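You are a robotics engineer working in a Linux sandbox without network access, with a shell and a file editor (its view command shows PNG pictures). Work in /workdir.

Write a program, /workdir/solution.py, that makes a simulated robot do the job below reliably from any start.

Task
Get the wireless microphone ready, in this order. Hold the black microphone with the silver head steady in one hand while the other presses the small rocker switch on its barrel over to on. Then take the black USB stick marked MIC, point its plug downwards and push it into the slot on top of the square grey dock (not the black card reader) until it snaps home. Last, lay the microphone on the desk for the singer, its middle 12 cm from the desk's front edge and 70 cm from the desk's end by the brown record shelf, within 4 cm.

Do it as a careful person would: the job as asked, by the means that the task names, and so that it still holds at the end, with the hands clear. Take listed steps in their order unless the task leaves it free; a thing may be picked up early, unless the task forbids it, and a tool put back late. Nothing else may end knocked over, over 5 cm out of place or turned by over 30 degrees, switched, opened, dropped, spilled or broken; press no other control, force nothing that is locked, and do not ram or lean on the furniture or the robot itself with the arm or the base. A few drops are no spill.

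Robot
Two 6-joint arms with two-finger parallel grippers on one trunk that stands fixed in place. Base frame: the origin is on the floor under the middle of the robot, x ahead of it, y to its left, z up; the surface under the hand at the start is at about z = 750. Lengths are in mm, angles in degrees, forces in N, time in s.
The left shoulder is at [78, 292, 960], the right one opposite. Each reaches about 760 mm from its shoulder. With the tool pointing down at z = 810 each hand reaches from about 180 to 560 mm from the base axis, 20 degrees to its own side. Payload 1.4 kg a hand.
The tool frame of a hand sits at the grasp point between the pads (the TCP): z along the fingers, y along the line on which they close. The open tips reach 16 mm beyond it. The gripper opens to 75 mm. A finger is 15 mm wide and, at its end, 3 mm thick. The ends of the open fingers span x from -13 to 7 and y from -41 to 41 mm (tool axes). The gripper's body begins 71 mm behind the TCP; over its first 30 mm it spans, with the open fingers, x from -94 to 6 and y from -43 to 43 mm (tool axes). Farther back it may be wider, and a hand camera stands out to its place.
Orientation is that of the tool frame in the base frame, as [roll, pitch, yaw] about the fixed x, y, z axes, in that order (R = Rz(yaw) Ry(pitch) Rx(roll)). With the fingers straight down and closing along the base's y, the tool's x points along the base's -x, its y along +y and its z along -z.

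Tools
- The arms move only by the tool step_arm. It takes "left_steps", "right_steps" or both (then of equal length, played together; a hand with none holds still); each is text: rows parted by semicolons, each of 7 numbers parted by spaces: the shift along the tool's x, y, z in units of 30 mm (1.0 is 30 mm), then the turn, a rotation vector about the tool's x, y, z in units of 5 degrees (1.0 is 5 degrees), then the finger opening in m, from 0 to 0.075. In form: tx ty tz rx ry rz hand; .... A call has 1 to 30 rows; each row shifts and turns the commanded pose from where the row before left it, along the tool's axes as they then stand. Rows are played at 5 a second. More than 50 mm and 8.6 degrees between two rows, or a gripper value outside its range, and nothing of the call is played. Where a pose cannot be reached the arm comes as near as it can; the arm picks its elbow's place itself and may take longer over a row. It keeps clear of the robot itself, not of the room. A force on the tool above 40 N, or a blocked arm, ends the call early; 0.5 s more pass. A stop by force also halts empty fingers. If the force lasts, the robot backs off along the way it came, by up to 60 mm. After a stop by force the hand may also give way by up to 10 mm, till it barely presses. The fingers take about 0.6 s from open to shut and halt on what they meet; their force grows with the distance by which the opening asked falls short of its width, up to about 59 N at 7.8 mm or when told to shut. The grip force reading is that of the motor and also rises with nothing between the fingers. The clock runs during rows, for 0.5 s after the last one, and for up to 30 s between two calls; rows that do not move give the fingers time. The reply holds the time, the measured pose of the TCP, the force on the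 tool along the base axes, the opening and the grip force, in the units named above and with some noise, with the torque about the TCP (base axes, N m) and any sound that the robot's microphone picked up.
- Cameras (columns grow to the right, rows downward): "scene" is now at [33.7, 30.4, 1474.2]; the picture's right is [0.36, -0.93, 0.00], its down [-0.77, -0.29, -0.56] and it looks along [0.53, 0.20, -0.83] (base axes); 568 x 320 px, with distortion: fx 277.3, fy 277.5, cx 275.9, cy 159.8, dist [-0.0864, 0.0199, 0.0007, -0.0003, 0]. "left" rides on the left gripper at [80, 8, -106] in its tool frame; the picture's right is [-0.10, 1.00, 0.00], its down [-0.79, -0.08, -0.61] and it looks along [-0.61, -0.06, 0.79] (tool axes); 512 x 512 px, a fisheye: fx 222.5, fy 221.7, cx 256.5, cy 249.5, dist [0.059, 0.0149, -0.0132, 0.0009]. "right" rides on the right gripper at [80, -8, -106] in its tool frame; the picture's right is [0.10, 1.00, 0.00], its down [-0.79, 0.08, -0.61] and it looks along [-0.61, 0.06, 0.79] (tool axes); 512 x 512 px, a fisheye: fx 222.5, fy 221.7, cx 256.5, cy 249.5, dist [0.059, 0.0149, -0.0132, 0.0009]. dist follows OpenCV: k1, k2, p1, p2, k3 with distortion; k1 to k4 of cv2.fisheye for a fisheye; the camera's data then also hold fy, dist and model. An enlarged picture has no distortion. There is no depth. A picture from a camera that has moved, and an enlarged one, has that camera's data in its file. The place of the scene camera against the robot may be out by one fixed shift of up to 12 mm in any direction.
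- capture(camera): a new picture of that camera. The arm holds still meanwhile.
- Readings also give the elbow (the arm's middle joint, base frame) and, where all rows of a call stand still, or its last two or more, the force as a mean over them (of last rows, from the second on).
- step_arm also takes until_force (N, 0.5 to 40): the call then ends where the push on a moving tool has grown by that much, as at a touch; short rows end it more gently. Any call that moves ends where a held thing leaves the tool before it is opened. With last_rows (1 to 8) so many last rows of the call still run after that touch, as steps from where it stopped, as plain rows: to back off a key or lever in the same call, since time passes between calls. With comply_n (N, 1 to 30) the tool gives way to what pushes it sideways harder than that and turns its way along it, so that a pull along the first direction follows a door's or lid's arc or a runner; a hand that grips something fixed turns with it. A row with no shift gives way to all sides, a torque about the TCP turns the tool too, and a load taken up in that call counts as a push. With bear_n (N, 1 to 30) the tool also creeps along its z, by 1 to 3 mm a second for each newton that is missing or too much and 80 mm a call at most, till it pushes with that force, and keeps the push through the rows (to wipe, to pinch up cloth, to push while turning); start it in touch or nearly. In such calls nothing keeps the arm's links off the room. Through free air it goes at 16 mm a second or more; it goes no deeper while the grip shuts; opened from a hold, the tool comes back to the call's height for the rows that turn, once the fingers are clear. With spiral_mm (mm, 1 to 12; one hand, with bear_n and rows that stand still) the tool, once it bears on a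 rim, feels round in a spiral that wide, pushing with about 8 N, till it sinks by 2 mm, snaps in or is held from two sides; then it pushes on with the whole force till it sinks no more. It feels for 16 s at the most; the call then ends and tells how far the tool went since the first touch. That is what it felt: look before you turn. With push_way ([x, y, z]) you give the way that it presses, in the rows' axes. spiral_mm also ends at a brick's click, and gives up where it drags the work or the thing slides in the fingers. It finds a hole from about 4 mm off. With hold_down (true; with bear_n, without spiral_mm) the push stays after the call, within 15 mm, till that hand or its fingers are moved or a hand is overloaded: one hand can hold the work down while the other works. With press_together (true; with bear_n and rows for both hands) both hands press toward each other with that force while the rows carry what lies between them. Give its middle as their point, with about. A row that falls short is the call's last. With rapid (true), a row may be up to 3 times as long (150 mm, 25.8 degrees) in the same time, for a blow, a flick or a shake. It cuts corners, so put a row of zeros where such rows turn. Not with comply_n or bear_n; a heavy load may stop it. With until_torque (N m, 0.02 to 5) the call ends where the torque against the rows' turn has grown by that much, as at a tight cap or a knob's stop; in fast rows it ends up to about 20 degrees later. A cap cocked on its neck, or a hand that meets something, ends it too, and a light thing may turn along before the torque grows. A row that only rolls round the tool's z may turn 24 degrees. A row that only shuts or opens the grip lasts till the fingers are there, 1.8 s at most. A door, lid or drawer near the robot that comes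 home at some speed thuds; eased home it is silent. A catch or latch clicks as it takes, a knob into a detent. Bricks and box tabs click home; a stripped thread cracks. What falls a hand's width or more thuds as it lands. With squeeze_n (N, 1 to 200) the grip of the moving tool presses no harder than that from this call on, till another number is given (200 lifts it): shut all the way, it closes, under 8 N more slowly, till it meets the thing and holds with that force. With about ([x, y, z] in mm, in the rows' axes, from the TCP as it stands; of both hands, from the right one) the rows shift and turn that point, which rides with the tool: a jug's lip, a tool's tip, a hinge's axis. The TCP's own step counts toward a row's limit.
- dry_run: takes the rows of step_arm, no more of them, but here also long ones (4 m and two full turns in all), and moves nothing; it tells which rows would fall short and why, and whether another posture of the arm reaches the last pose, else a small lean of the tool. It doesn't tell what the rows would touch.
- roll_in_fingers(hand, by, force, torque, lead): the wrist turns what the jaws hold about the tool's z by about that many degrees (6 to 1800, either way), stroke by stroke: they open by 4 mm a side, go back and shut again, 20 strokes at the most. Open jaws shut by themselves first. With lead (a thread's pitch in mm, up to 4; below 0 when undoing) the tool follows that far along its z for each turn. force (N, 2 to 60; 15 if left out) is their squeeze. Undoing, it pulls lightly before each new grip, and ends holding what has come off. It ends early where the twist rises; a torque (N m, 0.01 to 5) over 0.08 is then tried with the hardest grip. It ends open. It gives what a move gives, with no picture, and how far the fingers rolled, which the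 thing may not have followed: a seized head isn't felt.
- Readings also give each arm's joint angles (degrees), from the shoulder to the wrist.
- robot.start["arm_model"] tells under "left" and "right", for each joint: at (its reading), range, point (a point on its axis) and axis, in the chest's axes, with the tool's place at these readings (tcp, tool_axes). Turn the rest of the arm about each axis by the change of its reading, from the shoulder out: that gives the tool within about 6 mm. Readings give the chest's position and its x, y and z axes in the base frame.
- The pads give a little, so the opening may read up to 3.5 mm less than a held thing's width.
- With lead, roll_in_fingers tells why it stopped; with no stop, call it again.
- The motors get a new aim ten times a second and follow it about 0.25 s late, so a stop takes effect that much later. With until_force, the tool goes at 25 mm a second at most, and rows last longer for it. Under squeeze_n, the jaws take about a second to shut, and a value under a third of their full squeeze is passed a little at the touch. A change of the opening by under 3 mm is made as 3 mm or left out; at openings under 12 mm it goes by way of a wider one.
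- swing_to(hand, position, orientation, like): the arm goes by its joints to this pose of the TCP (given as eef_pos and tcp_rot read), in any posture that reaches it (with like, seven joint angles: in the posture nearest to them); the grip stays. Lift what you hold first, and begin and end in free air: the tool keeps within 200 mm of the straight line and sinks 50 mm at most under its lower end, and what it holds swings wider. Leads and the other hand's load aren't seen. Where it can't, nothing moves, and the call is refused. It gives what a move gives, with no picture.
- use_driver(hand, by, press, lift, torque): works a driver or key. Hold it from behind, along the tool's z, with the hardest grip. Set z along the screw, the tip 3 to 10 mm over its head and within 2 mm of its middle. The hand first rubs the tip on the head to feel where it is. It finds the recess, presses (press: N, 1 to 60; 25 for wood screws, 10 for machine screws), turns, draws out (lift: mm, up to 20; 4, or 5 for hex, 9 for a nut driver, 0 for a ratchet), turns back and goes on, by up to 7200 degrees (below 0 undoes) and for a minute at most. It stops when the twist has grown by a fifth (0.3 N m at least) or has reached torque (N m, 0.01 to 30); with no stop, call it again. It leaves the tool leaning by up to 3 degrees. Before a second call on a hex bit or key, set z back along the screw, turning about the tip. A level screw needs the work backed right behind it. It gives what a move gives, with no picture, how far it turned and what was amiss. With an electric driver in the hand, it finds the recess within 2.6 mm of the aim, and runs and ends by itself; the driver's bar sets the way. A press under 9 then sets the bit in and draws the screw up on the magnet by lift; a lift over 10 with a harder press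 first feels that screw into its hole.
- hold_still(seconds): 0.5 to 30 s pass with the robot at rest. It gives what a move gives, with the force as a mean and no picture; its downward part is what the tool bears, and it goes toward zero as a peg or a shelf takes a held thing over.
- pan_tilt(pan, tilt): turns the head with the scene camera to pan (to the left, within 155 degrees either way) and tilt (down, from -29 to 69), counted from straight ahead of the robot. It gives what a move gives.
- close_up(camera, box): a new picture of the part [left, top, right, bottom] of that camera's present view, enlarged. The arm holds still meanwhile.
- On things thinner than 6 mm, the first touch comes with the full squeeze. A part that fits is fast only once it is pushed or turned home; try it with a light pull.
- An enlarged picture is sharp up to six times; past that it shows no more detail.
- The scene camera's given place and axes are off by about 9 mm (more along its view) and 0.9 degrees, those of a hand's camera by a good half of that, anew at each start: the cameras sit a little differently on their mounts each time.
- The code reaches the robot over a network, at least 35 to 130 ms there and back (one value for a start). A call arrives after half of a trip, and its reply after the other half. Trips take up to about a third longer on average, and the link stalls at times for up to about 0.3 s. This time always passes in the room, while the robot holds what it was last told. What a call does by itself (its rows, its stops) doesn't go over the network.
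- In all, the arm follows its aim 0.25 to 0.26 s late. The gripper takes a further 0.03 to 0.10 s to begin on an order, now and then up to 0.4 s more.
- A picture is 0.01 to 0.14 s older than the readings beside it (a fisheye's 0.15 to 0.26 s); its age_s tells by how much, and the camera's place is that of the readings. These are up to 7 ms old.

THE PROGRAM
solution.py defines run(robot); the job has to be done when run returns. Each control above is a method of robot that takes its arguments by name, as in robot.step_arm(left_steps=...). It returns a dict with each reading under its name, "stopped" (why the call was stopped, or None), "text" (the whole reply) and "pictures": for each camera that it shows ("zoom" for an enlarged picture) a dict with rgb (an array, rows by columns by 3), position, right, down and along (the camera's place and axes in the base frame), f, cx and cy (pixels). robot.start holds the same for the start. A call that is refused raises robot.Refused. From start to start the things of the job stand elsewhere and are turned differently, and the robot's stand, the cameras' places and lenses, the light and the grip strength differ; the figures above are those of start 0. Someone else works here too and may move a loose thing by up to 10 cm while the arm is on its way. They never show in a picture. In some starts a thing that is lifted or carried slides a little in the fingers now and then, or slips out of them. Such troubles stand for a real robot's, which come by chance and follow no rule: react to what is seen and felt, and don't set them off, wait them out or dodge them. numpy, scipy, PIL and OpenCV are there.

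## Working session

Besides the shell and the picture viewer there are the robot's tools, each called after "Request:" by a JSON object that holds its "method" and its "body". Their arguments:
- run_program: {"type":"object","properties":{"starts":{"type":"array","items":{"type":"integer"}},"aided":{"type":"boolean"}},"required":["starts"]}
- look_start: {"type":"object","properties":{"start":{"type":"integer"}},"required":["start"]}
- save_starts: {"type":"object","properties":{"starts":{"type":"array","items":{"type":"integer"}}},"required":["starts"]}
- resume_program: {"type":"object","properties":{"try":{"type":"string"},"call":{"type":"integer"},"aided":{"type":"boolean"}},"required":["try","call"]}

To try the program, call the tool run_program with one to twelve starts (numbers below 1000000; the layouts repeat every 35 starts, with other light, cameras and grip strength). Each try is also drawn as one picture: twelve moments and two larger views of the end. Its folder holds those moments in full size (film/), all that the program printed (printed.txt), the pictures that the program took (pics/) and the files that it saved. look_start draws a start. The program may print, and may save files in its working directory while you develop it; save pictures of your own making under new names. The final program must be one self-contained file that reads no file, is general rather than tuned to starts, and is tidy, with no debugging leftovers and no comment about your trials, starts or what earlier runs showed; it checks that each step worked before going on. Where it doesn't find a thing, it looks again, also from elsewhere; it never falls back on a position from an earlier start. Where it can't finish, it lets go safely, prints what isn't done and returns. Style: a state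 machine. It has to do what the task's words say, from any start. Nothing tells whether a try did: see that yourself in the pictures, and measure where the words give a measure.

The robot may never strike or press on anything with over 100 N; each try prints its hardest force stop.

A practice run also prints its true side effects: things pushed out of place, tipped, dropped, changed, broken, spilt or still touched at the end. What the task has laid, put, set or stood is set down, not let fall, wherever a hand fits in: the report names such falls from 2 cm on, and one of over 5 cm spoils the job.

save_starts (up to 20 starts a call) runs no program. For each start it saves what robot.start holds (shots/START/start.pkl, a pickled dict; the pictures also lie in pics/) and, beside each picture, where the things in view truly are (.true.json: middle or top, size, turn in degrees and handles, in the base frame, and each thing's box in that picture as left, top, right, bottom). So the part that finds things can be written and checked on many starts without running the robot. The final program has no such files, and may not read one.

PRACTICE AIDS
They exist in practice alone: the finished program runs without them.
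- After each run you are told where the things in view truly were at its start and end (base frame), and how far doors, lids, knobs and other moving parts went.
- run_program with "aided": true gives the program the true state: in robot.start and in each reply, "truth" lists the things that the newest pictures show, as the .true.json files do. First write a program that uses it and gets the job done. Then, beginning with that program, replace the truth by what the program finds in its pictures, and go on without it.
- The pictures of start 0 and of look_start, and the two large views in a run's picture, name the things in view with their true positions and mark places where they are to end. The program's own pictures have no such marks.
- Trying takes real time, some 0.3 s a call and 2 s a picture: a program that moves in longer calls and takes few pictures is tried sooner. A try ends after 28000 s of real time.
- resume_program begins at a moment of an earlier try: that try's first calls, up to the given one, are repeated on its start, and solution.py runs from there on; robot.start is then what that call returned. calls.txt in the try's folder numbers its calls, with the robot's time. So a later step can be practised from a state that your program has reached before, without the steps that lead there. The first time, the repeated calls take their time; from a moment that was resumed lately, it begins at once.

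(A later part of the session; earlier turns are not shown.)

```bash
cd /workdir && cat src/p3*.py src/p4*.py
```

```text
# ---------------------------------------------------------------- the things

def lathe(*profile):
    """Points of a round body about the x axis, from (x, radius) pairs."""
    return np.array([(x, *r * heading(a)[:2]) for x, r in profile for a in range(0, 360, 10)])


def printed(corners, height, tone):
    return np.array([(x, y, height) for x, y in corners]), lambda points: UP, tone


def oblong(left, right, low, high):
    return [(left, low), (right, low), (right, high), (left, high)]


def arc(x, half_x, half_y, first, last):
    return [(x + half_x * heading(a)[0], half_y * heading(a)[1]) for a in np.linspace(first, last, 17)]


# The microphone: x runs to its head, z to its switch.
MIC = Shape([(lathe((-97.5, 12.5), (-96.8, 14), (-95, 14.6), (5, 16.6)), BLACK), (lathe((4, 16.6), (44, 20.7)), BLACK),
             (lathe((44, 22.4), (48.5, 25.6), (81, 25.6), (98, 16), (101.5, 8)), None)],
            [(lathe((44, 21)), lambda points: unit(points * [0, 1, 1]), BY_BLACK)] * 2)
MIC_BODY = Balls.along(((-84, 0, 0, 16), (40, 0, 0, 21), 10), ((62, 0, 0, 26), (74, 0, 0, 26), 2))
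SWITCH = np.array([-21.5, 0.0, 19.0])
PRESS_POINT = np.array([-17.0, -1.0, 22.0])
MIC_WEIGHT, MIC_BALANCE = 2.1, 15 * AHEAD


def rocker(angle):
    """The switch as it stands out of the barrel, with its I and O."""

    def on_top(corners):
        return Pose((-21.5, 0, 15.8), turn(angle * LEFT)) @ [(x, y, 5.2) for x, y in corners]

    foot = [(x, y, 16.2) for x, y in oblong(-29.3, -13.7, -4.1, 4.1)]
    marks = (oblong(2.4, 5.4, -0.28, 0.28), LIGHT), (arc(-4, 1.5, 1.5, 0, 339), LIGHT), (arc(-4, 0.8, 0.8, 0, 339), DARK)
    return Shape([(np.vstack([on_top(oblong(-7.7, 7.7, -3.8, 3.8)), foot]), EITHER)],
                 [(on_top(line), lambda points: UP, tone) for line, tone in marks] * 2)


SWITCH_OFF, SWITCH_ON = rocker(-10), rocker(10)

# The stick: x runs to its plug, z out of its label.
LETTER_M = [(5.5, 4.6), (3.7, 4.6), (3.7, -3.1), (1.7, 4.6), (0.2, 4.6), (-1.9, -3.1), (-1.9, 4.6), (-3.6, 4.6),
            (-3.6, -4.6), (-0.9, -4.6), (0.9, 2.1), (2.8, -4.6), (5.5, -4.6)]
LETTER_C = arc(-13, -4.75, 4.85, 32, 328) + arc(-13, -2.6, 3.05, 328, 32)
STICK_CASE, STICK_PLUG = rounded_box([-27, -9.5, -4.5], [15, 9.5, 4.5], 1.5), rounded_box([14, -6, -2.25], [27, 6, 2.25])
STICK = Shape([(STICK_CASE, DARK), (STICK_PLUG, EITHER)],
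              [printed(letter, 4.6, LIGHT) for letter in (LETTER_M, oblong(-7.25, -5.35, -4.6, 4.6), LETTER_C)])
STICK_CLOSE = Shape([(STICK_CASE, EITHER), (STICK_PLUG, EITHER)], STICK.marks)
STICK_ON_DARK = Shape([(STICK_CASE, EITHER), (STICK_PLUG, LIGHT)])
STICK_BODY = Balls.along(((-20, 0, 0, 10), (20, 0, 0, 10), 5))

# The dock: its origin is the slot, y runs to its back, away from the words "label to back".
WORDS = [oblong(left, right, -23.1, -19.5) for left, right in ((-19.4, -5.3), (-2.7, 2.8), (5.3, 19.2))]
DOCK = Shape([(rounded_box([-35, -35, -27.5], [35, 35, 0], 5.7), DARK)],
             [printed(oblong(-6.4, 6.4, -2.6, 2.6), 0, DARK)] + [printed(word, 0, LIGHT) for word in WORDS])
SEAMS = [(flat((0, 0, 0), yaw) @ [(35, y, z) for y, z in oblong(-29, 29, -19.8, -18.4)], lambda points, yaw=yaw: heading(yaw), DARK)
         for yaw in (0, 90, 180, 270)]
DOCK_CLOSE = Shape([(DOCK.solids[0][0], EITHER)], DOCK.marks + DOCK.marks[:1] * 3 + SEAMS)
DOCK_BODY = Balls.along(*[((-23, y, -13, 14), (23, y, -13, 14), 4) for y in (-23, -8, 8, 23)])


def mic_lying(place, yaw, roll=0.0):
    return flat((place[0], place[1], DESK + 21.5), yaw) @ Pose(R=turn(-4 * LEFT) @ turn(roll * AHEAD))


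def stick_lying(place, yaw, roll=0):
    return flat((place[0], place[1], DESK + (9.5 if roll % 180 else 4.5)), yaw) @ Pose(R=turn(roll * AHEAD))


def roll_of(pose):
    return np.degrees(np.arctan2(pose.R[2, 1], pose.R[2, 2]))


def patch(view, pose, left, right, low, high, height):
    """The colours on an oblong of a thing."""
    x, y = np.meshgrid(np.linspace(left, right, 24), np.linspace(low, high, 8))
    points = np.stack([x, y, np.full_like(x, height)], axis=-1)
    return view.sample(view.rgb, view.project(pose @ points)).reshape(-1, 3).astype(float)


def find_switch(view, mic, state, covers, span):
    """The microphone, slid and rolled (by up to span) to where its switch is seen; and how well that fits."""
    guesses = [mic @ Pose(R=turn(roll * AHEAD)) for roll in range(-span, span + 1, 8)]
    guesses = [guess for guess in guesses if guess.R[:, 2] @ unit(view.eye - guess @ SWITCH) > 0.25
               and view.shows(view.project(guess @ SWITCH), 50)]
    fits = [refine(view, state, start, guess, (4, 1, 1, 4, 0.3, 0.3), covers, reaches=(0.7, 0.5, 0.3))
            for guess in guesses for start in search(view, state, [guess], 4, covers, grain=0.2)]
    return max(fits, key=lambda fit: fit[1], default=(mic, 0.0))


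def find_mic(view, place):
    """Only a black barrel with a lighter head counts."""
    guesses = [mic_lying(view.at_height(place, DESK + 21.5), yaw) for yaw in range(0, 360, 8)]
    mic, score = recognise(view, MIC, guesses, (20, 20, 20, 0.1, 1.5, 4), 70)
    mic = Pose(view.at_height(mic.p, DESK + 21.5), mic.R)
    barrel, head = (np.percentile(patch(view, mic, *span, -8, 8, 0), share) for span, share in (((-90, 30), 80), ((58, 88), 50)))
    return mic, score if barrel < min(0.8 * head, 0.45 * np.percentile(view.grey, 70)) else 0.0


def find_stick(view, place):
    """Only a black stick counts, and only one with the right label unless that faces away."""
    best, score = None, 0.0
    for roll in (0, 180, 90, -90):
        guesses = [stick_lying(place, yaw, roll) for yaw in range(0, 360, 10)]
        stick, fit = recognise(view, STICK, guesses, (20, 20, 15, 1, 1, 5), 18) if abs(roll) != 90 else \
            recognise(view, STICK, guesses, (20, 15, 20, 1, 5, 1), 18)
        top = patch(view, flat(stick.p, bearing(stick.R[:, 0])), -24, 12, -3, 3, guesses[0].p[2] - DESK).max(axis=1)
        lettered = np.ptp(np.percentile(top, [15, 85])) > 0.2 * np.median(view.grey)
        if np.percentile(top, 15) < 0.42 * np.median(view.grey) and lettered == (roll == 0) and fit > score:
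            best, score = stick_lying(view.at_height(stick.p, guesses[0].p[2]), bearing(stick.R[:, 0]), roll), fit
        if score > 0.75:
            break
    return best, score


def find_dock(view, place):
    """Only a box with words beside its slot counts, and not a black one."""
    guesses = [flat(view.at_height(place, DESK + 18) + 11 * UP, yaw) for yaw in range(0, 360, 10)]
    dock, score = recognise(view, DOCK, guesses, (20, 20, 15, 8, 8, 5), 35)
    turned = [dock @ flat((0, 0, 0), yaw) for yaw in (0, 90, 180, 270)]
    dock = max(turned, key=lambda pose: np.ptp(np.percentile(patch(view, pose, -18, 18, -24, -19, 0).sum(axis=1), [20, 90])))
    dock, score = locate(view, DOCK, dock, (20, 20, 15, 8, 8, 5), 4)
    black = np.median(patch(view, dock, -20, 20, 6, 26, 0)) < 0.25 * np.percentile(view.grey, 70)
    height = DESK + 27.5 * dock.R[2, 2] + 33 * np.abs(dock.R[2, :2]).sum()
    return Pose(view.at_height(dock.p, height), dock.R), 0.0 if black else score


# ---------------------------------------------------------------- the desk, from the head's camera

def disc(mm, cell):
    return cv2.getStructuringElement(cv2.MORPH_ELLIPSE, (int(mm / cell) | 1,) * 2)


class Desk:
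    """The desk's top as seen from above: its corner by the shelf, and what is dark on it."""

    CELL = 3.0

    def __init__(self, view, corner=None):
        x, y = np.meshgrid(np.arange(100, 1300, self.CELL), np.arange(-700, 800, self.CELL), indexing="ij")
        self.grid = np.stack([x, y, np.full_like(x, DESK)], axis=-1)
        uv = view.project(self.grid)
        shown = view.shows(uv)
        self.corner = corner or self.find_corner(np.log(view.sample(view.grey, uv) + 25), shown)
        light = view.sample(view.rgb, uv).max(axis=2).astype(np.float32)
        bare = cv2.blur(cv2.morphologyEx(light, cv2.MORPH_CLOSE, np.ones((41, 41))), (9, 9))
        self.on_top = shown & (self.margin(self.grid) > 4)
        self.darkness = np.clip(1 - light / np.maximum(bare, 1), 0, 1) * self.on_top
        self.black = (light < 0.33 * np.percentile(light[self.on_top], 70)) & self.on_top

    def find_corner(self, level, shown):
        """The corner's frame: x runs along the front edge away from the shelf's end, y into the desk."""
        slope = np.stack(np.gradient(cv2.GaussianBlur(level, (0, 0), 1.2)), axis=-1)
        strong = shown & (np.hypot(slope[..., 0], slope[..., 1]) > 0.02)
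        places, slope = self.grid[strong][:, :2], slope[strong]

        def brightest_step(angles, chosen):
            lines = []
            for angle in angles:
                normal = heading(angle)[:2]
                rise = slope[chosen] @ normal
                rise = np.clip(rise, 0, 0.2) * (rise > 0.95 * np.hypot(*slope[chosen].T))
                votes = np.convolve(np.bincount((places[chosen] @ normal + 2000).astype(int), rise, 4000), np.hanning(11), "same")
                lines.append((votes.max(), angle, votes.argmax() - 1999.5))
            return max(lines)[1:]

        inward, front = brightest_step(np.arange(-80, 10, 0.5), np.hypot(*places.T) < 1000)
        depth = places @ heading(inward)[:2] - front
        along, end = brightest_step(np.arange(-3, 3.1, 0.5) + inward - 90, (depth > 10) & (depth < 350))
        corner = np.linalg.solve([heading(inward)[:2], heading(along)[:2]], [front, end])
        return flat((*corner, DESK), inward - 90)

    def margin(self, points):
        """How far points lie inside the front edge and the end."""
        return (self.corner.inv() @ points)[..., :2].min(axis=-1)

    def spots(self, length, width, count, grey=False):
        """The places within reach that look most like a black or grey oblong of that size."""
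        near = np.s_[:250, 60:410]
        grid, likeness = self.grid[near], self.darkness[near]
        if grey:
            likeness = np.exp(-((likeness - 0.6) / 0.13) ** 2)
        u, v = np.mgrid[-36:37, -36:37] * self.CELL
        merit = np.zeros_like(likeness)
        for c, s, _ in map(heading, range(0, 180, 12)):
            beyond = np.maximum(np.abs(u * c + v * s) - length / 2, np.abs(v * c - u * s) - width / 2)
            body, ring = beyond < 0, (beyond > 4) & (beyond < 16)
            merit = np.maximum(merit, cv2.filter2D(likeness, -1, np.float32(body / body.sum() - 0.7 * ring / ring.sum())))
        merit *= self.on_top[near]
        for _ in range(count):
            place = grid.reshape(-1, 3)[merit.argmax()]
            yield place
            merit[np.linalg.norm(grid - place, axis=-1) < length * 0.6] = 0

    def clutter(self, known):
        """Black things other than the known ones, as balls; wide ones count as taller."""
        found = Balls()
        for width, radius, stride in ((24, 13, 4), (130, 38, 10)):
            core = cv2.erode(cv2.morphologyEx(self.black.astype(np.uint8), cv2.MORPH_OPEN, disc(width, self.CELL)),
                             disc(1.5 * radius, self.CELL))
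            centres = self.grid[::stride, ::stride][core[::stride, ::stride] > 0] + radius * UP
            centres = centres[(cdist(centres, known.centres) - known.radii).min(axis=1) > 16]
            found += Balls(centres, np.full(len(centres), radius))
        return found


# ---------------------------------------------------------------- moving and looking

class Setback(Exception):
    """A step did not work out."""


class Thing:
    """Something of the job. Its place is where it lies, or where it lay before a hand took it."""

    def __init__(self, name, shape, body=None, place=None):
        self.name, self.shape, self.body, self.place = name, shape, body, place
        self.holder = None

    @property
    def landmarks(self):
        """The points that a picture of it should take in: those of its fitted parts that no fingers hide."""
        points = np.vstack([points for points, tone in self.shape.solids if tone])
        return np.maximum(points, -45) if self.holder else points

    @property
    def pose(self):
        return self.holder.pose @ self.holder.hold if self.holder else self.place

    def balls(self):
        return self.body.at(self.pose) if self.pose else Balls()

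    def outline(self, doubt):
        """The shape to fit. Once its place is nearly known, edges count whatever is behind them."""
        if self.shape is DOCK and doubt < 30:
            return DOCK_CLOSE
        return STICK_CLOSE if self.shape is STICK and doubt < 8 else self.shape


class Link:
    """The robot, with its newest readings."""

    def __init__(self, robot):
        self.robot, self.readings, self.sounds = robot, robot.start, ""

    def call(self, control, **arguments):
        try:
            reply = getattr(self.robot, control)(**arguments)
        except self.robot.Refused as refusal:
            raise Setback(f"{control} was refused: {refusal}") from refusal
        if "left_eef_pos" in reply:
            self.readings = reply
        self.sounds += " ".join(line for line in reply["text"].splitlines() if line.startswith("heard"))
        return reply

    def play(self, moves, **options):
        """Leads each of these arms through its aims, all at the same time."""
        rows = {arm: arm.rows(aims) for arm, aims in moves.items()}
        count = max(map(len, rows.values()))
        rows = {arm.side + "_steps": own + arm.rows([arm.aim] * (count - len(own))) for arm, own in rows.items()}
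        for first in range(0, count, 30):
            reply = self.call("step_arm", **{key: ";".join(own[first:first + 30]) for key, own in rows.items()}, **options)
            if reply["stopped"] or "as far as the arm can" in reply["text"]:
                for arm in moves:
                    arm.aim = arm.reading
                raise Setback(f"a move fell short: {reply['stopped'] or 'out of reach'}")

    def enlarge(self, camera, whole, points, margin):
        """An enlarged picture of points, with a margin (mm); whole is that camera's full view."""
        uv = whole.project((points[:, None] + margin * np.vstack([np.eye(3), -np.eye(3)])).reshape(-1, 3))
        size = np.array(whole.grey.shape[::-1])
        half = np.clip(np.ptp(uv, axis=0) / 2, size / 12, size / 4)
        middle = np.clip((uv.min(axis=0) + uv.max(axis=0)) / 2, half, size - half)
        box = [int(edge) for edge in (*(middle - half), *(middle + half))]
        return self.call("close_up", camera=camera, box=box)["pictures"]["zoom"]


FINGER_POINT = np.array([(x, y, z) for z, ends, thickness in ((16, (5.8, -5.5), 2.6), (-9.9, (6.2, -27.3), 6.8))
                         for x in ends for y in (0.1, thickness)])
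FINGER_ROOT = np.vstack([FINGER_POINT[4:] + 0.7 * UP, [(x, y, -68) for x in (8, -88) for y in (0, 30)]])
FINGER = np.vstack([FINGER_POINT, FINGER_ROOT])


def pair(corners, opening):
    """A part of a finger, on both fingers."""
    return [(corners + [0, opening / 2, 0]) * [1, sign, 1] for sign in (-1, 1)]


class Arm:
    """One arm. Its readings are off by a shift and a turn, which each sight of a known thing measures anew."""

    def __init__(self, link, side):
        self.link, self.side = link, side
        self.view = View(link.readings["pictures"][side], self.reading.inv())
        self.shift, self.turn = np.zeros(3), np.zeros(3)
        self.lens_shift = None
        self.aim, self.asked_opening = self.reading, 75.0
        self.way, self.lead = np.zeros(6), np.zeros(6)
        self.thing = self.hold = self.grip = None

    @property
    def reading(self):
        angles = Rotation.from_euler("xyz", self.link.readings[self.side + "_tcp_rot"], degrees=True)
        return Pose(self.link.readings[self.side + "_eef_pos"], angles.as_matrix())

    @property
    def pose(self):
        return self.reading.moved(self.shift, self.turn)

    @property
    def opening(self):
        return self.link.readings[self.side + "_opening"]

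    def joints(self, pose=None):
        """The joint angles as they read now, or as they will read in a pose."""
        joints = joints_for(self.side, self.reading if pose is None else pose.moved(-self.shift, -self.turn))
        if joints is None:
            raise Setback(f"the {self.side} arm cannot reach that far")
        return joints

    def pose_at(self, joints):
        return tool_at(self.side, joints).moved(self.shift, self.turn)

    def balls(self):
        return hand_body(self.opening).at(self.pose)

    def take(self, thing):
        """The pads have centred the thing and squared it to them. The grip stays as taken, the hold as last seen."""
        hold = self.pose.inv() @ thing.pose
        axis, kept = (hold.R[:, 0], AHEAD + UP) if thing.shape is MIC else (hold.R[:, np.abs(hold.R[1]).argmax()], LEFT)
        self.hold = self.grip = hold.moved(-hold.p * LEFT, np.degrees(np.cross(axis, unit(axis * kept))))
        self.thing, thing.holder = thing, self

    def release(self, opening):
        if self.thing and self.thing.holder is self:
            self.thing.holder = None
        self.thing = None
        self.fingers(opening)

    def forget_bearings(self):
        self.shift, self.turn = np.zeros(3), np.zeros(3)

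    def rows(self, aims):
        """The rows that lead through these aims."""
        rows = []
        for goal in aims:
            for aim in self.aim.line_to(goal, 48, 8.3):
                shift, by = self.aim.way_to(aim)
                numbers = (*(shift @ self.aim.R / 30), *(by @ self.aim.R / 5), self.asked_opening / 1000)
                rows.append(" ".join(f"{number:.5f}" for number in numbers))
                self.aim = aim
        return rows

    def send(self, aims, **options):
        self.link.play({self: aims}, **options)

    def push(self, point, force):
        """By how much the soft joints' aims must lead to press with a force at a point of the tool."""
        return levers(self.side, self.joints(), point) @ force / STIFFNESS

    def burden(self, joints):
        """The same to carry the microphone."""
        loaded = self.thing and self.thing.shape is MIC
        return levers(self.side, joints, self.hold @ MIC_BALANCE) @ UP * MIC_WEIGHT / STIFFNESS if loaded else np.zeros(6)

    def follow(self, route, pushes=None):
        """Goes through joint angles, one set a row. Each joint's aim leads by its friction, by what it has lacked and by
        its share of the load and of a push."""
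        aims, last = [], self.joints()
        for joints, push in zip(route, pushes or [0] * len(route)):
            moving = np.abs(joints - last) > FRICTION / 4
            self.way, last = np.where(moving, np.sign(joints - last), self.way), np.where(moving, joints, last)
            aim = joints + FRICTION * self.way + self.lead + self.burden(joints) + push
            aims.append(tool_at(self.side, np.clip(aim, JOINT_LOW - 8 * np.eye(6)[2], JOINT_HIGH)))
        self.send(aims + aims[-1:] * (1 if pushes else 2))

    def learn(self, joints):
        """Adds to the lead of the joints that have stopped short of these angles."""
        miss = joints - self.joints()
        most = np.array([0.2, 0.8, 0.8, 2.4, 2.4, 1.2])
        self.lead = np.clip(self.lead + 0.7 * np.clip(miss, -2, 2) * (miss * self.way > 0), -most, most)

    def move(self, goal, step=15.0, within=4.0, tries=4):
        """In a straight line, with corrections till the fingertips are that near their place."""
        for attempt in range(tries):
            if attempt:
                self.learn(self.joints(goal))
            self.follow([self.joints(pose) for pose in self.pose.line_to(goal, step)])
            miss = np.linalg.norm(self.pose @ TIP - goal @ TIP)
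            if miss < within:
                break
        if miss > 35:
            raise Setback(f"the {self.side} hand does not get where it is sent")

    def relax(self):
        """Puts each joint's aim in the middle of its friction."""
        self.way[:] = 0
        self.follow([self.joints()])

    def nudge(self, point, shift):
        """Moves a point of the tool a little with the light joints. The aim is only shifted, as turns come in coarse
        steps; the shoulder's share of that is lost in its friction."""
        joints, light = self.joints(), [0, 2, 3]
        change = np.zeros(6)
        change[light] = np.linalg.solve(levers(self.side, joints, point)[light].T, shift)
        way = np.where(np.abs(change) > FRICTION / 8, np.sign(change), self.way)
        change += 0.8 * FRICTION * (way - self.way)
        change[1], self.way = -change[2] - change[3], way
        self.send([self.aim.moved(change @ levers(self.side, joints, WRIST))] * 2)

    def trim(self, point, place, within, tries=8):
        """Brings a point of the tool the last millimetres to its place."""
        for _ in range(tries):
            miss = place - self.pose @ point
            if np.linalg.norm(miss * [1, 1, 0.4]) < within:
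                break
            self.nudge(point, 0.8 * miss)

    def touch_down(self, goal):
        """Comes to a pose at the desk by way of a light touch, which tells the true height."""
        self.follow([self.joints(goal.moved(height * UP)) for height in range(12, -12, -3)])
        self.relax()
        height = (self.pose @ [TIP, HEEL])[:, 2].min() - DESK
        if height > 22:
            raise Setback(f"the {self.side} hand has met something above the desk")
        say("touch", round(height, 1))
        self.shift[2] -= height
        self.trim(TIP, goal @ TIP, 1.2, tries=4)

    def travel(self, goal, obstacles):
        """By the joints, in an arch as high as the obstacles ask."""
        first, last = self.joints(), self.joints(goal)
        self.lead = np.zeros(6)
        body = hand_body(self.opening) + Balls(TIP[None], np.array([8.0]))
        if self.thing:
            body += self.thing.body.at(self.hold)

        def room(pose):
            return min(body.at(pose).gap(obstacles), body.at(pose).height())

        routes, wanted = [], min(40, room(self.pose) - 3, room(goal) - 3)
        count = 4 + int(max(np.abs(last - first).max() / 6, self.pose.gap_to(goal)[0] / (16 if self.thing else 30)))
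        for arch in (0, 3, 6, 10, 15, 22):
            route = [first + (last - first) * s - np.eye(6)[1] * arch * min(1, 4 * s, 4 - 4 * s)
                     for s in np.linspace(0, 1, count + 1)[1:]]
            routes.append((min(room(self.pose_at(joints)) for joints in route), -arch, route))
            if routes[-1][0] >= wanted:
                break
        self.follow(max(routes)[2])
        if self.pose.gap_to(goal)[0] > 6:
            self.move(goal)

    def fingers(self, opening, **options):
        self.asked_opening = opening
        self.send([self.aim] * 5, **options)

    def look(self, points, margin):
        """An enlarged picture of the points, from the hand as it is believed to stand."""
        picture = self.link.enlarge(self.side, self.view, self.pose.inv() @ points, margin)
        return View(picture, self.pose @ Pose(np.zeros(3) if self.lens_shift is None else self.lens_shift) @ self.reading.inv())

    def covers(self):
        """What the fingers and the thing in them hide."""
        held = [self.thing.pose @ points for points, _ in self.thing.shape.solids] if self.thing else []
        return [self.pose @ points for points in pair(FINGER, self.opening)] + held

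    def fingertips(self):
        """The fingers' points, as a thing to look at."""
        parts = (FINGER_POINT, DARK), (FINGER_ROOT, None)
        shape = Shape([(points, tone) for part, tone in parts for points in pair(part, self.opening)])
        return Thing(self.side + " fingers", shape, place=self.pose)

    def gauge_camera(self):
        """Finds where the camera sits against the open fingers, which must have the bright desk behind them."""
        self.lens_shift = TIP - self.pose.inv() @ (self.observe(self.fingertips(), 12, 0.4) @ TIP)

    def adopt(self, seen, believed):
        """Puts the difference between a thing as seen and as believed down to the arm's readings."""
        self.shift, self.turn = self.reading.way_to(believed @ seen.inv() @ self.pose)

    def observe(self, thing, doubt, twist, covers=()):
        """Where a thing is seen that is within doubt (mm) and about twist (degrees) of where it is believed to be."""
        self.link.call("hold_still", seconds=0.5)
        shape, holder = thing.outline(doubt), thing.holder
        if holder and holder is not self:
            fingers = [(holder.hold.inv() @ points, None) for points in pair(FINGER, holder.opening)]
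            shape = Shape(shape.solids + fingers, shape.marks)
        view = self.look(thing.pose @ thing.landmarks, 12 + doubt)
        twists = twist * np.array([0.05 if thing.shape is MIC else 1, 1, 1])
        seen, score = locate(view, shape, thing.pose, (*[doubt / 3] * 3, *twists), doubt, covers)
        if score < 0.65 and doubt < 30:
            farther, fit = locate(view, shape, thing.pose, (*[doubt / 3 + 4] * 3, *(2 * twists)), doubt + 12, covers)
            seen, score = (farther, fit) if fit > max(score + 0.15, 0.6) else (seen, score)
        if score < (0.55 if doubt > 30 else 0.35):
            raise Setback(f"the {self.side} hand does not see the {thing.name} where it should be")
        return seen

    def sight(self, thing, doubt, twist):
        """Takes the arm's bearings from a thing."""
        self.adopt(self.observe(thing, doubt, twist, self.covers()), thing.pose)

    def guide(self, other, doubt):
        """Gives the other arm its bearings against the stick in this hand. This camera has the desk behind the other's
        fingers; the other camera, which has this dark hand behind the stick, then finds the stick near that line."""
        other.shift, other.turn = other.reading.way_to(self.observe(other.fingertips(), doubt, doubt / 12, self.covers()))
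        stick, line = self.thing.pose, unit(other.pose @ TIP - self.pose @ LENS)
        view = other.look(stick @ self.thing.landmarks, 22)
        guesses = [stick.moved(depth * line) for depth in range(-20, 21, 2)]
        fits = [refine(view, STICK_ON_DARK, guess, guess, [2] * 6, other.covers()) for guess in guesses]
        seen, _ = max(fits, key=lambda fit: fit[1])
        seen, score = refine(view, STICK_ON_DARK, seen, seen, [4] * 6, other.covers())
        peek(view, STICK_ON_DARK, seen, score, stick)
        if score > 0.7:
            other.adopt(seen, stick)

    def gauge_hold(self, doubt):
        """Finds how the thing sits in the fingers, between which it can slide and pivot."""
        twist = 0.4 + 0.7 * doubt * np.abs(self.hold.R[1])
        self.hold = self.pose.inv() @ self.observe(self.thing, doubt, twist, self.covers()[:2])
```

```bash
cd /workdir && cat src/p5*.py
```

```text
# ---------------------------------------------------------------- choosing poses

SINGERS_PLACE = np.array([700.0, 120.0, 0.0])  # from the desk's corner by the shelf
WAITING_PLACE = np.array([790.0, 110.0, 45.0])
PARKED = {side: leaning(-UP, -AHEAD, 0, np.zeros(3), np.array(place))
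          for side, place in (("left", (250, 470, 1030)), ("right", (230, -500, 1030)))}


def optimise(merit, low, high, draws=250):
    """The values between low and high with the best merit, by random draws that close in; and that merit."""
    dice = np.random.default_rng(0)
    low, high = np.array(low, float), np.array(high, float)
    best, top = None, -np.inf
    for width, count in ((None, draws), (0.25, 150), (0.1, 150), (0.04, 150)):
        for _ in range(count):
            values = np.clip(dice.normal(best, width * (high - low)), low, high) if width else dice.uniform(low, high)
            value = merit(*values)
            if value > top:
                best, top = values, value
    return best, top


def mic_grip(lean, along):
    """The tool across the barrel and leant toward its tail, with the tips below the axis."""
    return leaning(-UP, -AHEAD, lean, TIP, np.array([along, 0, -14.0]))


def lifted(mic):
    """Just off the desk; the head is held higher, as it sags."""
    return mic.moved(40 * UP, -8 * np.cross(UP, mic.R[:, 0]))


def plan_rest(thing, obstacles):
    """A place near a thing's own with room to lay it down."""
    places = [thing.place.moved((x, y, 0)) for x in range(-30, 31, 10) for y in range(-30, 31, 10)]
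    return max(places, key=lambda place: min(thing.body.at(place).gap(obstacles), 25) - thing.place.gap_to(place)[0] / 4)


def plan_laying(mic, grip, place, desk, obstacles):
    """How the microphone is best turned at a place."""

    def laid(yaw):
        return mic.moved((place - mic.p) * [1, 1, 0], yaw * UP)

    def merit(yaw):
        body = MIC_BODY.at(laid(yaw))
        room = min(room_for("left", 60, obstacles, laid(yaw) @ grip.inv()), body.gap(obstacles), desk.margin(body.centres).min())
        return min(room, 20) - abs(yaw) / 20

    return laid(max(range(-60, 91, 5), key=merit))


def plan_press(mic, hold, desk, obstacles):
    """Where the left hand offers the microphone, and the right hand's pose on the end of its switch."""
    left, right = hand_body(32).at(hold.inv()), hand_body(3)

    def poses(x, y, yaw, roll, twist, tilt, lean):
        offered = lifted(mic.moved((x, y, 0), yaw * UP) @ Pose(R=turn((roll - roll_of(mic)) * AHEAD)))
        return offered, offered @ Pose(PRESS_POINT, turn(tilt * LEFT)) @ leaning(-UP, heading(twist - 90), lean, FINGER_END, np.zeros(3))

    def merit(*values):
        offered, tool = poses(*values)
        reach = min(slack("left", offered @ hold.inv()), slack("right", tool, tool.moved(60 * UP)))
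        if reach < 0:
            return reach - 100
        body = MIC_BODY.at(offered)
        way = body + MIC_BODY.at(mic.line_to(offered, np.hypot(*values[:2]) / 1.9 + 1, 90)[0])
        room = min(reach, left.at(offered).gap(right.at(tool)), right.at(tool).gap(obstacles), left.at(offered).height(),
                   way.gap(obstacles) + 15 - min(5, MIC_BODY.at(mic).gap(obstacles)), desk.margin(body.centres).min())
        backdrop = body.at(Pose(40 * unit(offered.p - tool @ LENS))).gap(obstacles)
        return min(room, 16) + min(backdrop, 15) / 5 - np.sum(np.abs(values) / (80, 80, 20, 10, 10, 8, 3))

    return poses(*optimise(merit, (-200, -200, -35, -20, -30, 0, -8), (80, 80, 35, 25, 30, 45, 30), 800)[0])


SEATED = Pose(15 * UP, np.column_stack([-UP, -AHEAD, LEFT]))  # the stick in the dock
PLUG = 27 * AHEAD
PAD = np.array([-3.0, 0.0, 11.5])
STEEP = 55  # the least lean at which a hand that points along the stick can take it off the desk


def tail_grip(side, lean):
    """The tool on the stick's tail, pointing to the plug and leant toward the side that a roll would turn up."""
    return Pose(R=turn(-side * AHEAD)) @ leaning(AHEAD, UP, lean, PAD, np.array([-13.0, 0, 0]))


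def desk_grip(roll, camera, lean, along):
    """The tool across the stick as it lies, with its camera toward the plug (+1) or the tail (-1)."""
    low = 9.5 if roll % 180 else 4.5
    grip = leaning(-UP, camera * AHEAD, lean, TIP, np.array([along, 0, -low]))
    return Pose(R=turn(-roll * AHEAD)) @ grip.moved(max(0.0, -low - (grip @ HEEL)[2]) * UP)


def room_for(side, opening, obstacles, tool, lift=70):
    """The least of the joints' slack and the hand's clearances, at a pose and above it."""
    reach = slack(side, tool, tool.moved(lift * UP))
    if reach < 0:
        return reach - 100
    hand = hand_body(opening).at(tool)
    return min(reach, hand.gap(obstacles), hand.height() + 12)


CORNERS = [np.array([x, y, 0.0]) for x in (-1, 1) for y in (-1, 1)]


def entering(corner, share, plug):
    """The stick with its plug at a place on the dock, tipped by a share of the tilt that makes a corner of the plug lead."""
    R = turn(np.cross(UP, corner) * 14 * share) @ SEATED.R
    return Pose(plug - R @ PLUG, R)


def corner_room(dock, corner, grip, obstacles):
    """The room for the right hand while this corner leads; its camera has to look down on the dock."""
    tool = entering(corner, 1, 0 * UP) @ grip
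    return min(room_for("right", 20, obstacles, dock @ tool, 15), ((tool @ LENS)[2] - 25) / 2)


def plan_corners(dock, hold, obstacles):
    """The corners that can lead, best first: the arm drags the plug more surely away from its shoulder."""
    outward = heading(bearing(dock.p - SHOULDERS["right"]))
    rooms = [(corner_room(dock, corner, hold.inv(), obstacles), corner) for corner in CORNERS]
    rooms.sort(key=lambda item: -min(item[0], 8) - 2 * outward @ dock.R @ item[1])
    return [corner for room, corner in rooms if room >= min(5, rooms[0][0])]


def plan_insertion(dock, obstacles, up):
    """For each side of the stick, the right hand's best lean toward it, best first. The side that is up is taken
    straight off the desk."""
    plans = []
    for side in (0, 90, 180, -90):
        for lean in (STEEP,) if side == up else range(20, 56, 5):
            grip = tail_grip(side, lean)
            tipped = max(corner_room(dock, corner, grip, obstacles) for corner in CORNERS)
            room = min(room_for("right", 20, obstacles, dock @ SEATED @ grip, 60), tipped + 2)
            plans.append((min(room, 20) - abs(lean - 30) / 4, side, lean))
    return sorted(plans, reverse=True)


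def plan_handover(left_grip, right_grip, desk, obstacles):
    """Where the left hand offers the stick to the right one."""
    left, right = hand_body(20).at(left_grip), hand_body(54).at(right_grip)
    hands = left + right + right.at(Pose(-45 * right_grip.R[:, 2])) + STICK_BODY

    def offered(x, y, height, yaw, pitch, roll):
        return flat((x, y, DESK + height), yaw) @ Pose(R=turn(pitch * LEFT) @ turn(roll * AHEAD))

    def merit(*values):
        stick = offered(*values)
        tool = stick @ right_grip
        reach = min(slack("left", stick @ left_grip), slack("right", tool, tool.moved(-45 * tool.R[:, 2])))
        if reach < 0:
            return reach - 100
        body = hands.at(stick)
        lens, tips = stick @ left_grip @ LENS, tool @ (TIP - np.outer([0, 35, 70], UP))
        behind = lens + (tips - lens) * ((lens[2] - DESK) / np.maximum(lens[2] - tips[:, 2], 1))[:, None]
        backdrop = min(Balls(behind, np.full(3, 30.0)).gap(obstacles), desk.margin(behind).min() - 30, 10)
        return min(reach, body.gap(obstacles) - 10, body.height() - 5, desk.margin(stick.p) / 3, 20) + backdrop / 6 - values[2] / 20

    return offered(*optimise(merit, (300, -150, 25, -30, 0, -60), (500, 100, 110, 130, 75, 60), 1500)[0])


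def plan_move(stick, side, grip, wanted, desk, obstacles):
    """Where one hand should lay the stick for a wanted (side, grip) to take it; and the room that this leaves."""

    def laid(x, y, yaw):
        return stick_lying((x, y), yaw, round(roll_of(stick) / 90) * 90)

    def merit(*values):
        pose = laid(*values)
        room = min(room_for(side, 40, obstacles, pose @ grip), room_for(wanted[0], 40, obstacles, pose @ wanted[1]),
                   STICK_BODY.at(pose).gap(obstacles) - 20, desk.margin(pose.p) - 50)
        return min(room, 18) - np.dot(stick.gap_to(pose), (1 / 40, 1 / 30))

    values, top = optimise(merit, (*(stick.p[:2] - 200), -180), (*(stick.p[:2] + 200), 180), 800)
    return top, laid(*values)
```

```bash
cd /workdir && cat src/p6*.py
```

```text
# ---------------------------------------------------------------- the job

HEAD_POSES = (3, 54), (-10, 50), (14, 58)
PRESS_AIMS = (0, 0), (-2, -2), (2, 0), (-1, 3)  # along and across the switch
PRESSING_GAP = 3  # if the lower fingertip misses the end of the switch, the other one lands on it
LEAST_LIKENESS = 0.64
MOST_SETBACKS = 12


class Job:
    """The state machine: each state is a method that does its step, checks it and names the next state."""

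    def __init__(self, robot):
        self.link = Link(robot)
        self.left, self.right = Arm(self.link, "left"), Arm(self.link, "right")
        self.mic = Thing("microphone", MIC, MIC_BODY)
        self.stick = Thing("MIC stick", STICK, STICK_BODY)
        self.dock = Thing("dock", DOCK, DOCK_BODY)
        self.desk = self.clutter = self.right_grip = self.press = self.corner = None
        self.switched = self.plugged = self.laid = False
        self.setbacks = self.blind_looks = self.presses = self.entries = self.layings = 0
        self.laying_bias = np.zeros(3)

    # ---- helpers

    def obstacles(self, *but):
        """All that is in the way, but for these things and arms and what the arms hold."""
        but += tuple(arm.thing for arm in but if isinstance(arm, Arm))
        parts = [part for part in (self.mic, self.stick, self.dock, self.left, self.right) if part not in but]
        return sum((part.balls() for part in parts), self.clutter or Balls())

    def park(self, arm):
        if arm.reading.gap_to(PARKED[arm.side])[0] > 20:
            arm.travel(PARKED[arm.side].moved(arm.shift, arm.turn), self.obstacles(arm))

    def find(self, thing, finder, whole, places, margin):
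        best = LEAST_LIKENESS
        for place in places:
            pose, score = finder(View(self.link.enlarge("scene", whole, place[None], margin)), place)
            say("find", thing.name, place, round(score, 2), pose and (pose.p, round(bearing(pose.R[:, 0])), round(roll_of(pose))))
            if score > best:
                thing.place, best = pose, score
            if best > 0.74:
                break
        if best == LEAST_LIKENESS:
            self.blind_looks += 1
            raise Setback(f"the {thing.name} is not in sight")

    def pick(self, arm, thing, grip, opening, widths, height=30):
        goal = thing.pose @ grip
        arm.asked_opening = opening
        arm.travel(goal.moved((height + 45) * UP), self.obstacles(arm))
        arm.sight(thing, 50, 4)
        arm.move(goal.moved(height * UP), tries=2)
        arm.sight(thing, 12, 1)
        arm.move(goal.moved(18 * UP), step=10, tries=2)
        arm.touch_down(goal)
        say("touched", arm.shift, arm.turn, arm.pose @ TIP - goal @ TIP)
        arm.fingers(0)
        if not widths[0] < arm.opening < widths[1]:
            raise Setback(f"the {arm.side} hand has missed the {thing.name}")
        arm.take(thing)

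    def set_down(self, arm, place, opening):
        """The desk takes the weight before the fingers open, and they open a little at first: round things roll."""
        goal = place @ arm.grip.inv()
        arm.move(goal.moved(10 * UP), step=6, tries=2)
        arm.move(goal, step=3, within=3, tries=2)
        resting = arm.joints(goal)
        arm.send([tool_at(arm.side, resting + share * (arm.lead + arm.burden(resting))) for share in np.linspace(1, 0, 5)])
        arm.way[:] = arm.lead[:] = 0
        arm.thing.place = place
        arm.release(arm.opening + 4)
        arm.fingers(opening)
        arm.move(arm.pose.moved(70 * UP), within=15)

    def see_switch(self, doubt, twist, span):
        """The right hand takes its bearings from the held microphone, which can pivot in the pads, and from its switch.
        Tells by how much the switch looks more on than off."""
        left, right, mic = self.left, self.right, self.mic
        seen = right.observe(mic, doubt, twist, right.covers())
        left.hold = Pose(PAD, turn(mic.pose.way_to(seen)[1] @ left.pose.R * LEFT)) @ Pose(-PAD) @ left.hold
        right.adopt(seen, mic.pose)
        view = right.look((mic.pose @ (SWITCH - 8 * UP))[None], 30)
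        view.boost(mic.pose @ SWITCH)
        (off, off_fit), (on, on_fit) = (find_switch(view, mic.pose, state, right.covers(), span) for state in (SWITCH_OFF, SWITCH_ON))
        if max(on_fit, off_fit) > 0.66:
            seen = on if on_fit > off_fit else off
            left.hold = left.hold @ Pose(R=turn(roll_of(mic.pose.inv() @ seen) * AHEAD))
            right.shift += mic.pose @ SWITCH - seen @ SWITCH
        return on_fit - off_fit

    def over_switch(self, height):
        aside = PRESS_AIMS[self.presses % len(PRESS_AIMS)]
        return self.press.moved(self.mic.pose @ (PRESS_POINT + (*aside, height)) - self.press @ FINGER_END)

    def plug_in_dock(self):
        return self.dock.pose.inv() @ (self.stick.pose @ PLUG)

    def bear_down(self, steps):
        """Leads the stick through poses on the dock, each with a push into it."""
        right = self.right
        push = right.push(right.hold @ PLUG, -self.dock.pose.R[:, 2])
        right.follow([right.joints(self.dock.pose @ stick @ right.hold.inv()) for stick, _ in steps], [force * push for _, force in steps])
        say("plug", self.plug_in_dock(), SEATED.way_to(self.dock.pose.inv() @ self.stick.pose)[1], right.shift)

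    def see_plug(self):
        """Where the plug is against the slot."""
        self.right.sight(self.dock, 8, 1)
        say("seen", self.plug_in_dock())
        return self.plug_in_dock()

    # ---- states

    def clear_hands(self):
        for arm in (self.right, self.left):
            if arm.pose.p[2] < DESK + 200:
                arm.move(arm.pose.moved((-30, 0, 70)), within=20)
            self.park(arm)
        return self.survey

    def survey(self):
        pan, tilt = HEAD_POSES[self.blind_looks % len(HEAD_POSES)]
        self.link.call("pan_tilt", pan=pan, tilt=tilt)
        self.link.call("hold_still", seconds=0.6)
        whole = View(self.link.call("capture", camera="scene")["pictures"]["scene"])
        desk = Desk(whole, self.desk and self.desk.corner)
        if not self.right.thing:
            self.find(self.mic, find_mic, whole, desk.spots(180, 34, 3), 100)
        if not self.plugged:
            self.find(self.dock, find_dock, whole, desk.spots(66, 66, 5, grey=True), 70)
        if self.right.thing:
            return self.aim_stick
        if not self.plugged:
            self.find(self.stick, find_stick, whole, desk.spots(50, 18, 8), 40)
        self.desk, self.clutter = desk, desk.clutter(self.mic.balls() + self.dock.balls() + self.stick.balls())
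        say("goal", desk.corner @ SINGERS_PLACE)
        if self.plugged:
            return self.check_place
        return self.take_stick if self.switched else self.gauge_cameras

    def gauge_cameras(self):
        for arm in (self.right, self.left):
            if arm.lens_shift is None:
                spot = self.desk.corner @ SINGERS_PLACE
                side = heading(bearing(SHOULDERS[arm.side] - spot))
                arm.asked_opening = 66
                arm.travel(leaning(-UP, side, 10, TIP, spot + 80 * side + 80 * UP), self.obstacles(arm))
                arm.gauge_camera()
                self.park(arm)
        return self.take_mic

    def take_mic(self):
        left, mic, obstacles = self.left, self.mic, self.obstacles(self.mic, self.left)
        along = -10 if self.plugged else -50
        grips = [(room_for("left", 60, obstacles, mic.pose @ mic_grip(lean, along)), lean) for lean in (45, 30, 15, 0)]
        room, lean = max(grips, key=lambda item: min(item[0], 10) - abs(item[1] - (15 if self.plugged else 45)) / 30)
        say("mic grips", grips)
        if room < 0:
            raise Setback("the left hand does not reach the microphone")
        self.pick(left, mic, mic_grip(lean, along), 60, (27, 40), 65)
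        left.move(lifted(mic.place) @ left.grip.inv(), step=6, tries=3)
        return self.lay_mic if self.plugged else self.offer_mic

    def offer_mic(self):
        left, right = self.left, self.right
        offered, self.press = plan_press(self.mic.place, left.hold, self.desk, self.obstacles(left, right))
        left.move(offered @ left.hold.inv(), step=12, tries=3)
        left.relax()
        right.asked_opening = PRESSING_GAP
        right.travel(self.press.moved(60 * UP), self.obstacles(right))
        right.sight(self.mic, 70, 5)
        self.switched = self.see_switch(25, 3, 120) > 0.2
        return self.return_mic if self.switched else self.press_switch

    def press_switch(self):
        left, right = self.left, self.right
        for doubt, height, span in ((20, 25, 24), (10, 9, 0)):
            right.move(self.over_switch(height), step=6, tries=3)
            self.see_switch(doubt, doubt / 8, span)
        right.trim(FINGER_END, self.over_switch(6) @ FINGER_END, 1.2, tries=4)
        say("tip", self.mic.pose.inv() @ (right.pose @ FINGER_END) - PRESS_POINT)
        self.link.sounds = ""
        right.follow([right.joints(self.over_switch(height)) for height in (4, 2, 0, -1)])
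        holding, touching = joints_for("left", left.aim), joints_for("right", right.aim)

        def squeeze(*pushes):
            """Both hands share the push. It goes into the switch and toward its end, which both help to tip it."""
            forces = [self.mic.pose.R @ (along, 0, -into) for into, along in pushes]
            self.link.play({right: [tool_at("right", touching + right.push(FINGER_END, force)) for force in forces],
                            left: [tool_at("left", holding - left.push(left.hold @ PRESS_POINT, force)) for force in forces]})

        for push in (0.7, 0.2), (1.2, 0.7), (1.6, 1.3), (2.0, 1.9), (2.5, 2.4):
            squeeze(push, push)
            if "click" in self.link.sounds:
                break
        tr(self, f"pressed {push}", "right")
        squeeze(np.divide(push, 2), (0, 0))
        right.move(self.over_switch(40), step=8, tries=2)
        self.switched = self.see_switch(25, 7, 24) > (0 if "click" in self.link.sounds else 0.2)
        self.presses += 1
        if not self.switched and self.presses % len(PRESS_AIMS) == 0:
            raise Setback("the switch has not gone over")
        return self.return_mic if self.switched else self.press_switch

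    def return_mic(self):
        left, right = self.left, self.right
        right.move(right.pose.moved(50 * UP), within=15)
        right.forget_bearings()
        self.park(right)
        self.put_back(left)
        return self.survey

    def put_back(self, arm):
        place = plan_rest(arm.thing, self.obstacles(arm))
        raised = (lifted(place) if arm.thing is self.mic else place).moved(12 * UP)
        arm.move(arm.pose.moved(12 * UP), step=6, tries=1)
        arm.travel(raised @ arm.grip.inv(), self.obstacles(arm))
        self.set_down(arm, place, 60 if arm.thing is self.mic else 40)
        self.park(arm)

    def take_stick(self):
        stick, obstacles = self.stick, self.obstacles(self.stick, self.left, self.right)
        up = round(roll_of(stick.pose) / 90) * 90
        up = 180 if up == -180 else up
        widths = (4, 12) if up % 180 else (14, 22)
        _, side, lean = plan_insertion(self.dock.pose, obstacles, up)[0]
        self.right_grip = tail_grip(side, lean)
        taker, grip = (self.right, desk_grip(up, 1, STEEP - 90, -5)) if side == up else (self.left, desk_grip(up, -1, 5, 4))
        say("insertion", _, side, lean, "room", room_for(taker.side, 40, obstacles, stick.pose @ grip))
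        if room_for(taker.side, 40, obstacles, stick.pose @ grip) > 8:
            self.pick(taker, stick, grip, 40, widths)
            taker.move(taker.pose.moved(30 * UP), step=10, within=8)
            return self.aim_stick if taker is self.right else self.hand_over
        moves = []
        for arm in (self.left, self.right):
            for camera in (-1, 1):
                room, hold = max(((room_for(arm.side, 40, obstacles, stick.pose @ hold) - lean / 9, hold) for lean in (0, 15, 30)
                                  for hold in [desk_grip(up, camera, lean, -6)]), key=lambda item: item[0])
                if room > 0:
                    merit, pose = plan_move(stick.pose, arm.side, hold, (taker.side, grip), self.desk, obstacles)
                    moves.append((min(room, merit), arm, hold, pose))
        if not moves:
            raise Setback("neither hand reaches the MIC stick")
        _, arm, hold, pose = max(moves, key=lambda move: move[0])
        say("move stick", _, arm.side, stick.pose.way_to(pose))
        self.pick(arm, stick, hold, 40, widths)
        arm.move(arm.pose.moved(15 * UP), step=8, within=6)
        arm.travel(pose.moved(15 * UP) @ arm.grip.inv(), self.obstacles(arm))
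        self.set_down(arm, pose, 40)
        self.park(arm)
        return self.survey

    def hand_over(self):
        """The left hand's camera, which has the desk behind both, guides the right hand onto the stick."""
        left, right, stick = self.left, self.right, self.stick
        offered = plan_handover(left.hold.inv(), self.right_grip, self.desk, self.obstacles(left, right))
        left.forget_bearings()
        left.travel(offered @ left.hold.inv(), self.obstacles(left))
        left.relax()
        left.gauge_hold(6)
        right.asked_opening = 54
        goal = stick.pose @ self.right_grip
        right.travel(goal.moved(-70 * goal.R[:, 2]), self.obstacles(right))
        for doubt, back in ((40, 32), (12, 6), (6, 0)):
            left.guide(right, doubt)
            right.move(goal.moved(-back * goal.R[:, 2]), step=8, within=2.5, tries=3)
        right.fingers(0)
        if right.opening < 4:
            raise Setback("the right hand has missed the MIC stick")
        right.take(stick)
        left.release(40)
        left.move(left.pose.moved(-60 * left.pose.R[:, 2]), within=15)
        self.park(left)
        return self.aim_stick

    def aim_stick(self):
        right, dock = self.right, self.dock
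        right.gauge_hold(10)
        right.travel(dock.pose @ SEATED.moved(67 * UP) @ right.hold.inv(), self.obstacles(right))
        right.sight(dock, 50, 5)
        right.move(dock.pose @ SEATED.moved(37 * UP) @ right.hold.inv(), step=8, tries=2)
        right.sight(dock, 12, 1.5)
        right.gauge_hold(6)
        return self.enter_slot

    def enter_slot(self):
        """A corner of the tilted plug is drawn over the dock till it drops into the slot."""
        right, dock = self.right, self.dock
        corners = plan_corners(dock.pose, right.hold, self.obstacles(right, dock))
        corner = self.corner = corners[self.entries // 2 % len(corners)]
        say("corners", *corners)
        self.entries += 1
        start = corner * (-4, -3, 0)
        right.move(dock.pose @ entering(corner, 1, start + 9 * UP) @ right.hold.inv(), step=5, within=3, tries=2)
        right.gauge_hold(3)
        if np.linalg.norm((self.see_plug() - start)[:2]) > 2:
            right.move(dock.pose @ entering(corner, 1, start + 7 * UP) @ right.hold.inv(), step=3, tries=1)
            self.see_plug()
        self.bear_down([(entering(corner, 1, start + height * UP), force) for height, force in ((5, 0), (3, 0), (2, 0.1), (1, 0.5), (0, 0.8))])
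        for drag in range(5):
            plug = self.see_plug()
            if plug[2] < 0.3:
                return self.straighten
            if drag == 4 or (plug * corner).max() > 4.5:
                return self.withdraw_plug
            pull = (corner * (2 + 2 * drag) + np.clip(-plug, -6, 6) * (1, 1, 0)) * (0.2 if plug[2] > 2.6 else 1)
            self.bear_down([(entering(corner, 1, plug + share * pull - 2.5 * UP), 1 + 0.1 * drag) for share in (0.4, 0.7, 0.85, 1)])

    def withdraw_plug(self):
        right = self.right
        right.move(right.pose.moved(-(12 - self.plug_in_dock()[2]) * self.stick.pose.R[:, 0]), step=3, tries=3)
        if self.entries % 6 == 0:
            raise Setback("the plug does not go into the slot")
        right.sight(self.dock, 15, 2)
        return self.enter_slot

    def straighten(self):
        """The corner is kept against the slot's walls while the stick comes upright and sinks."""
        place = self.plug_in_dock()
        for shares in np.linspace(11 / 12, 0, 12).reshape(3, 4):
            place[2] = self.plug_in_dock()[2] - 1
            self.bear_down([(entering(self.corner, share, place + 3 * share * self.corner), 1.3) for share in shares])
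        self.bear_down([(entering(self.corner, 0, self.plug_in_dock()), force) for force in (2, 2.5, 3)])
        self.right.sight(self.dock, 12, 2)
        say("upright", self.plug_in_dock())
        return self.push_home if self.plug_in_dock()[2] < -2 else self.withdraw_plug

    def push_home(self):
        """Each push rises and falls within one call, so that the soft arm is never left straining."""
        self.link.sounds = ""
        upright = entering(self.corner, 0, self.plug_in_dock())
        for peak in (10, 12, 14, 15):
            self.bear_down([(upright, 2 + share * (peak - 2)) for share in (0.25, 0.5, 0.7, 0.85, 1, 1, 0.7, 0.4, 0.15, 0)])
            if "snap" in self.link.sounds:
                break
        self.bear_down([(entering(self.corner, 0, self.plug_in_dock()), force) for force in (1, 0.5)])
        return self.leave_stick if "snap" in self.link.sounds else self.withdraw_plug

    def leave_stick(self):
        right = self.right
        right.relax()
        self.plugged, self.stick.place = True, self.dock.pose @ SEATED
        right.release(36)
        right.move(right.pose.moved(-25 * right.pose.R[:, 2] + 45 * UP), step=8, within=15)
        right.forget_bearings()
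        self.park(right)
        return self.survey

    def check_place(self):
        miss = (self.desk.corner @ SINGERS_PLACE - self.mic.pose.p) * [1, 1, 0]
        say("miss", miss)
        self.laid = self.layings > 0 and np.linalg.norm(miss) < 10 + 5 * self.layings
        if self.laid or self.layings > 4:
            return None
        if self.layings and np.linalg.norm(miss) < 40:
            self.laying_bias += 0.7 * miss
        return self.take_mic

    def lay_mic(self):
        left, obstacles = self.left, self.obstacles(self.left)
        place = plan_laying(self.mic.place, left.grip, self.desk.corner @ SINGERS_PLACE + self.laying_bias, self.desk, obstacles)
        left.travel(lifted(place) @ left.grip.inv(), obstacles)
        self.set_down(left, place, 60)
        self.layings += 1
        self.park(left)
        return self.survey

    def recover(self):
        """Frees the hands, but for a stick in the right one, which waits low over the desk; then looks again."""
        left, right = self.left, self.right
        for arm in (right, left):
            if arm.thing and arm.opening < 3:
                arm.release(0)
            if not arm.thing:
                arm.lead[:] = 0
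                if arm.pose.p[2] < DESK + 200:
                    if arm.opening > 3:
                        arm.fingers(max(arm.asked_opening, min(arm.opening + 25, 75)))
                    arm.move(arm.pose.moved(-30 * arm.pose.R[:, 2] + 35 * UP), within=20, tries=2)
                arm.forget_bearings()
                self.park(arm)
        if left.thing:
            self.put_back(left)
        if right.thing:
            side = heading(bearing(SHOULDERS["right"] - self.desk.corner @ WAITING_PLACE))
            right.move(right.pose.moved(30 * UP), within=20)
            right.travel(leaning(-UP, side, 25, right.hold @ PLUG, self.desk.corner @ WAITING_PLACE), self.obstacles(right))
            right.forget_bearings()
        return self.survey if self.setbacks <= MOST_SETBACKS else self.give_up

    def give_up(self):
        right = self.right
        if right.thing:
            right.move(right.pose.moved((DESK + 3 - (self.stick.pose @ PLUG)[2]) * UP), step=5, tries=2)
            right.release(40)
            right.move(right.pose.moved(70 * UP), within=20)
            self.park(right)
        return None


def run(robot):
    job = Job(robot)
    state = job.clear_hands
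    while state and job.setbacks < MOST_SETBACKS + 4:
        try:
            state = state()
        except Setback as setback:
            print(f"{state.__name__}: {setback}")
            job.setbacks += 1
            state = job.recover
    for done, step in ((job.switched, "switch the microphone on"), (job.plugged, "plug the MIC stick into the dock"),
                       (job.laid, "lay the microphone at the singer's place")):
        print("done:" if done else "NOT done:", step)
```

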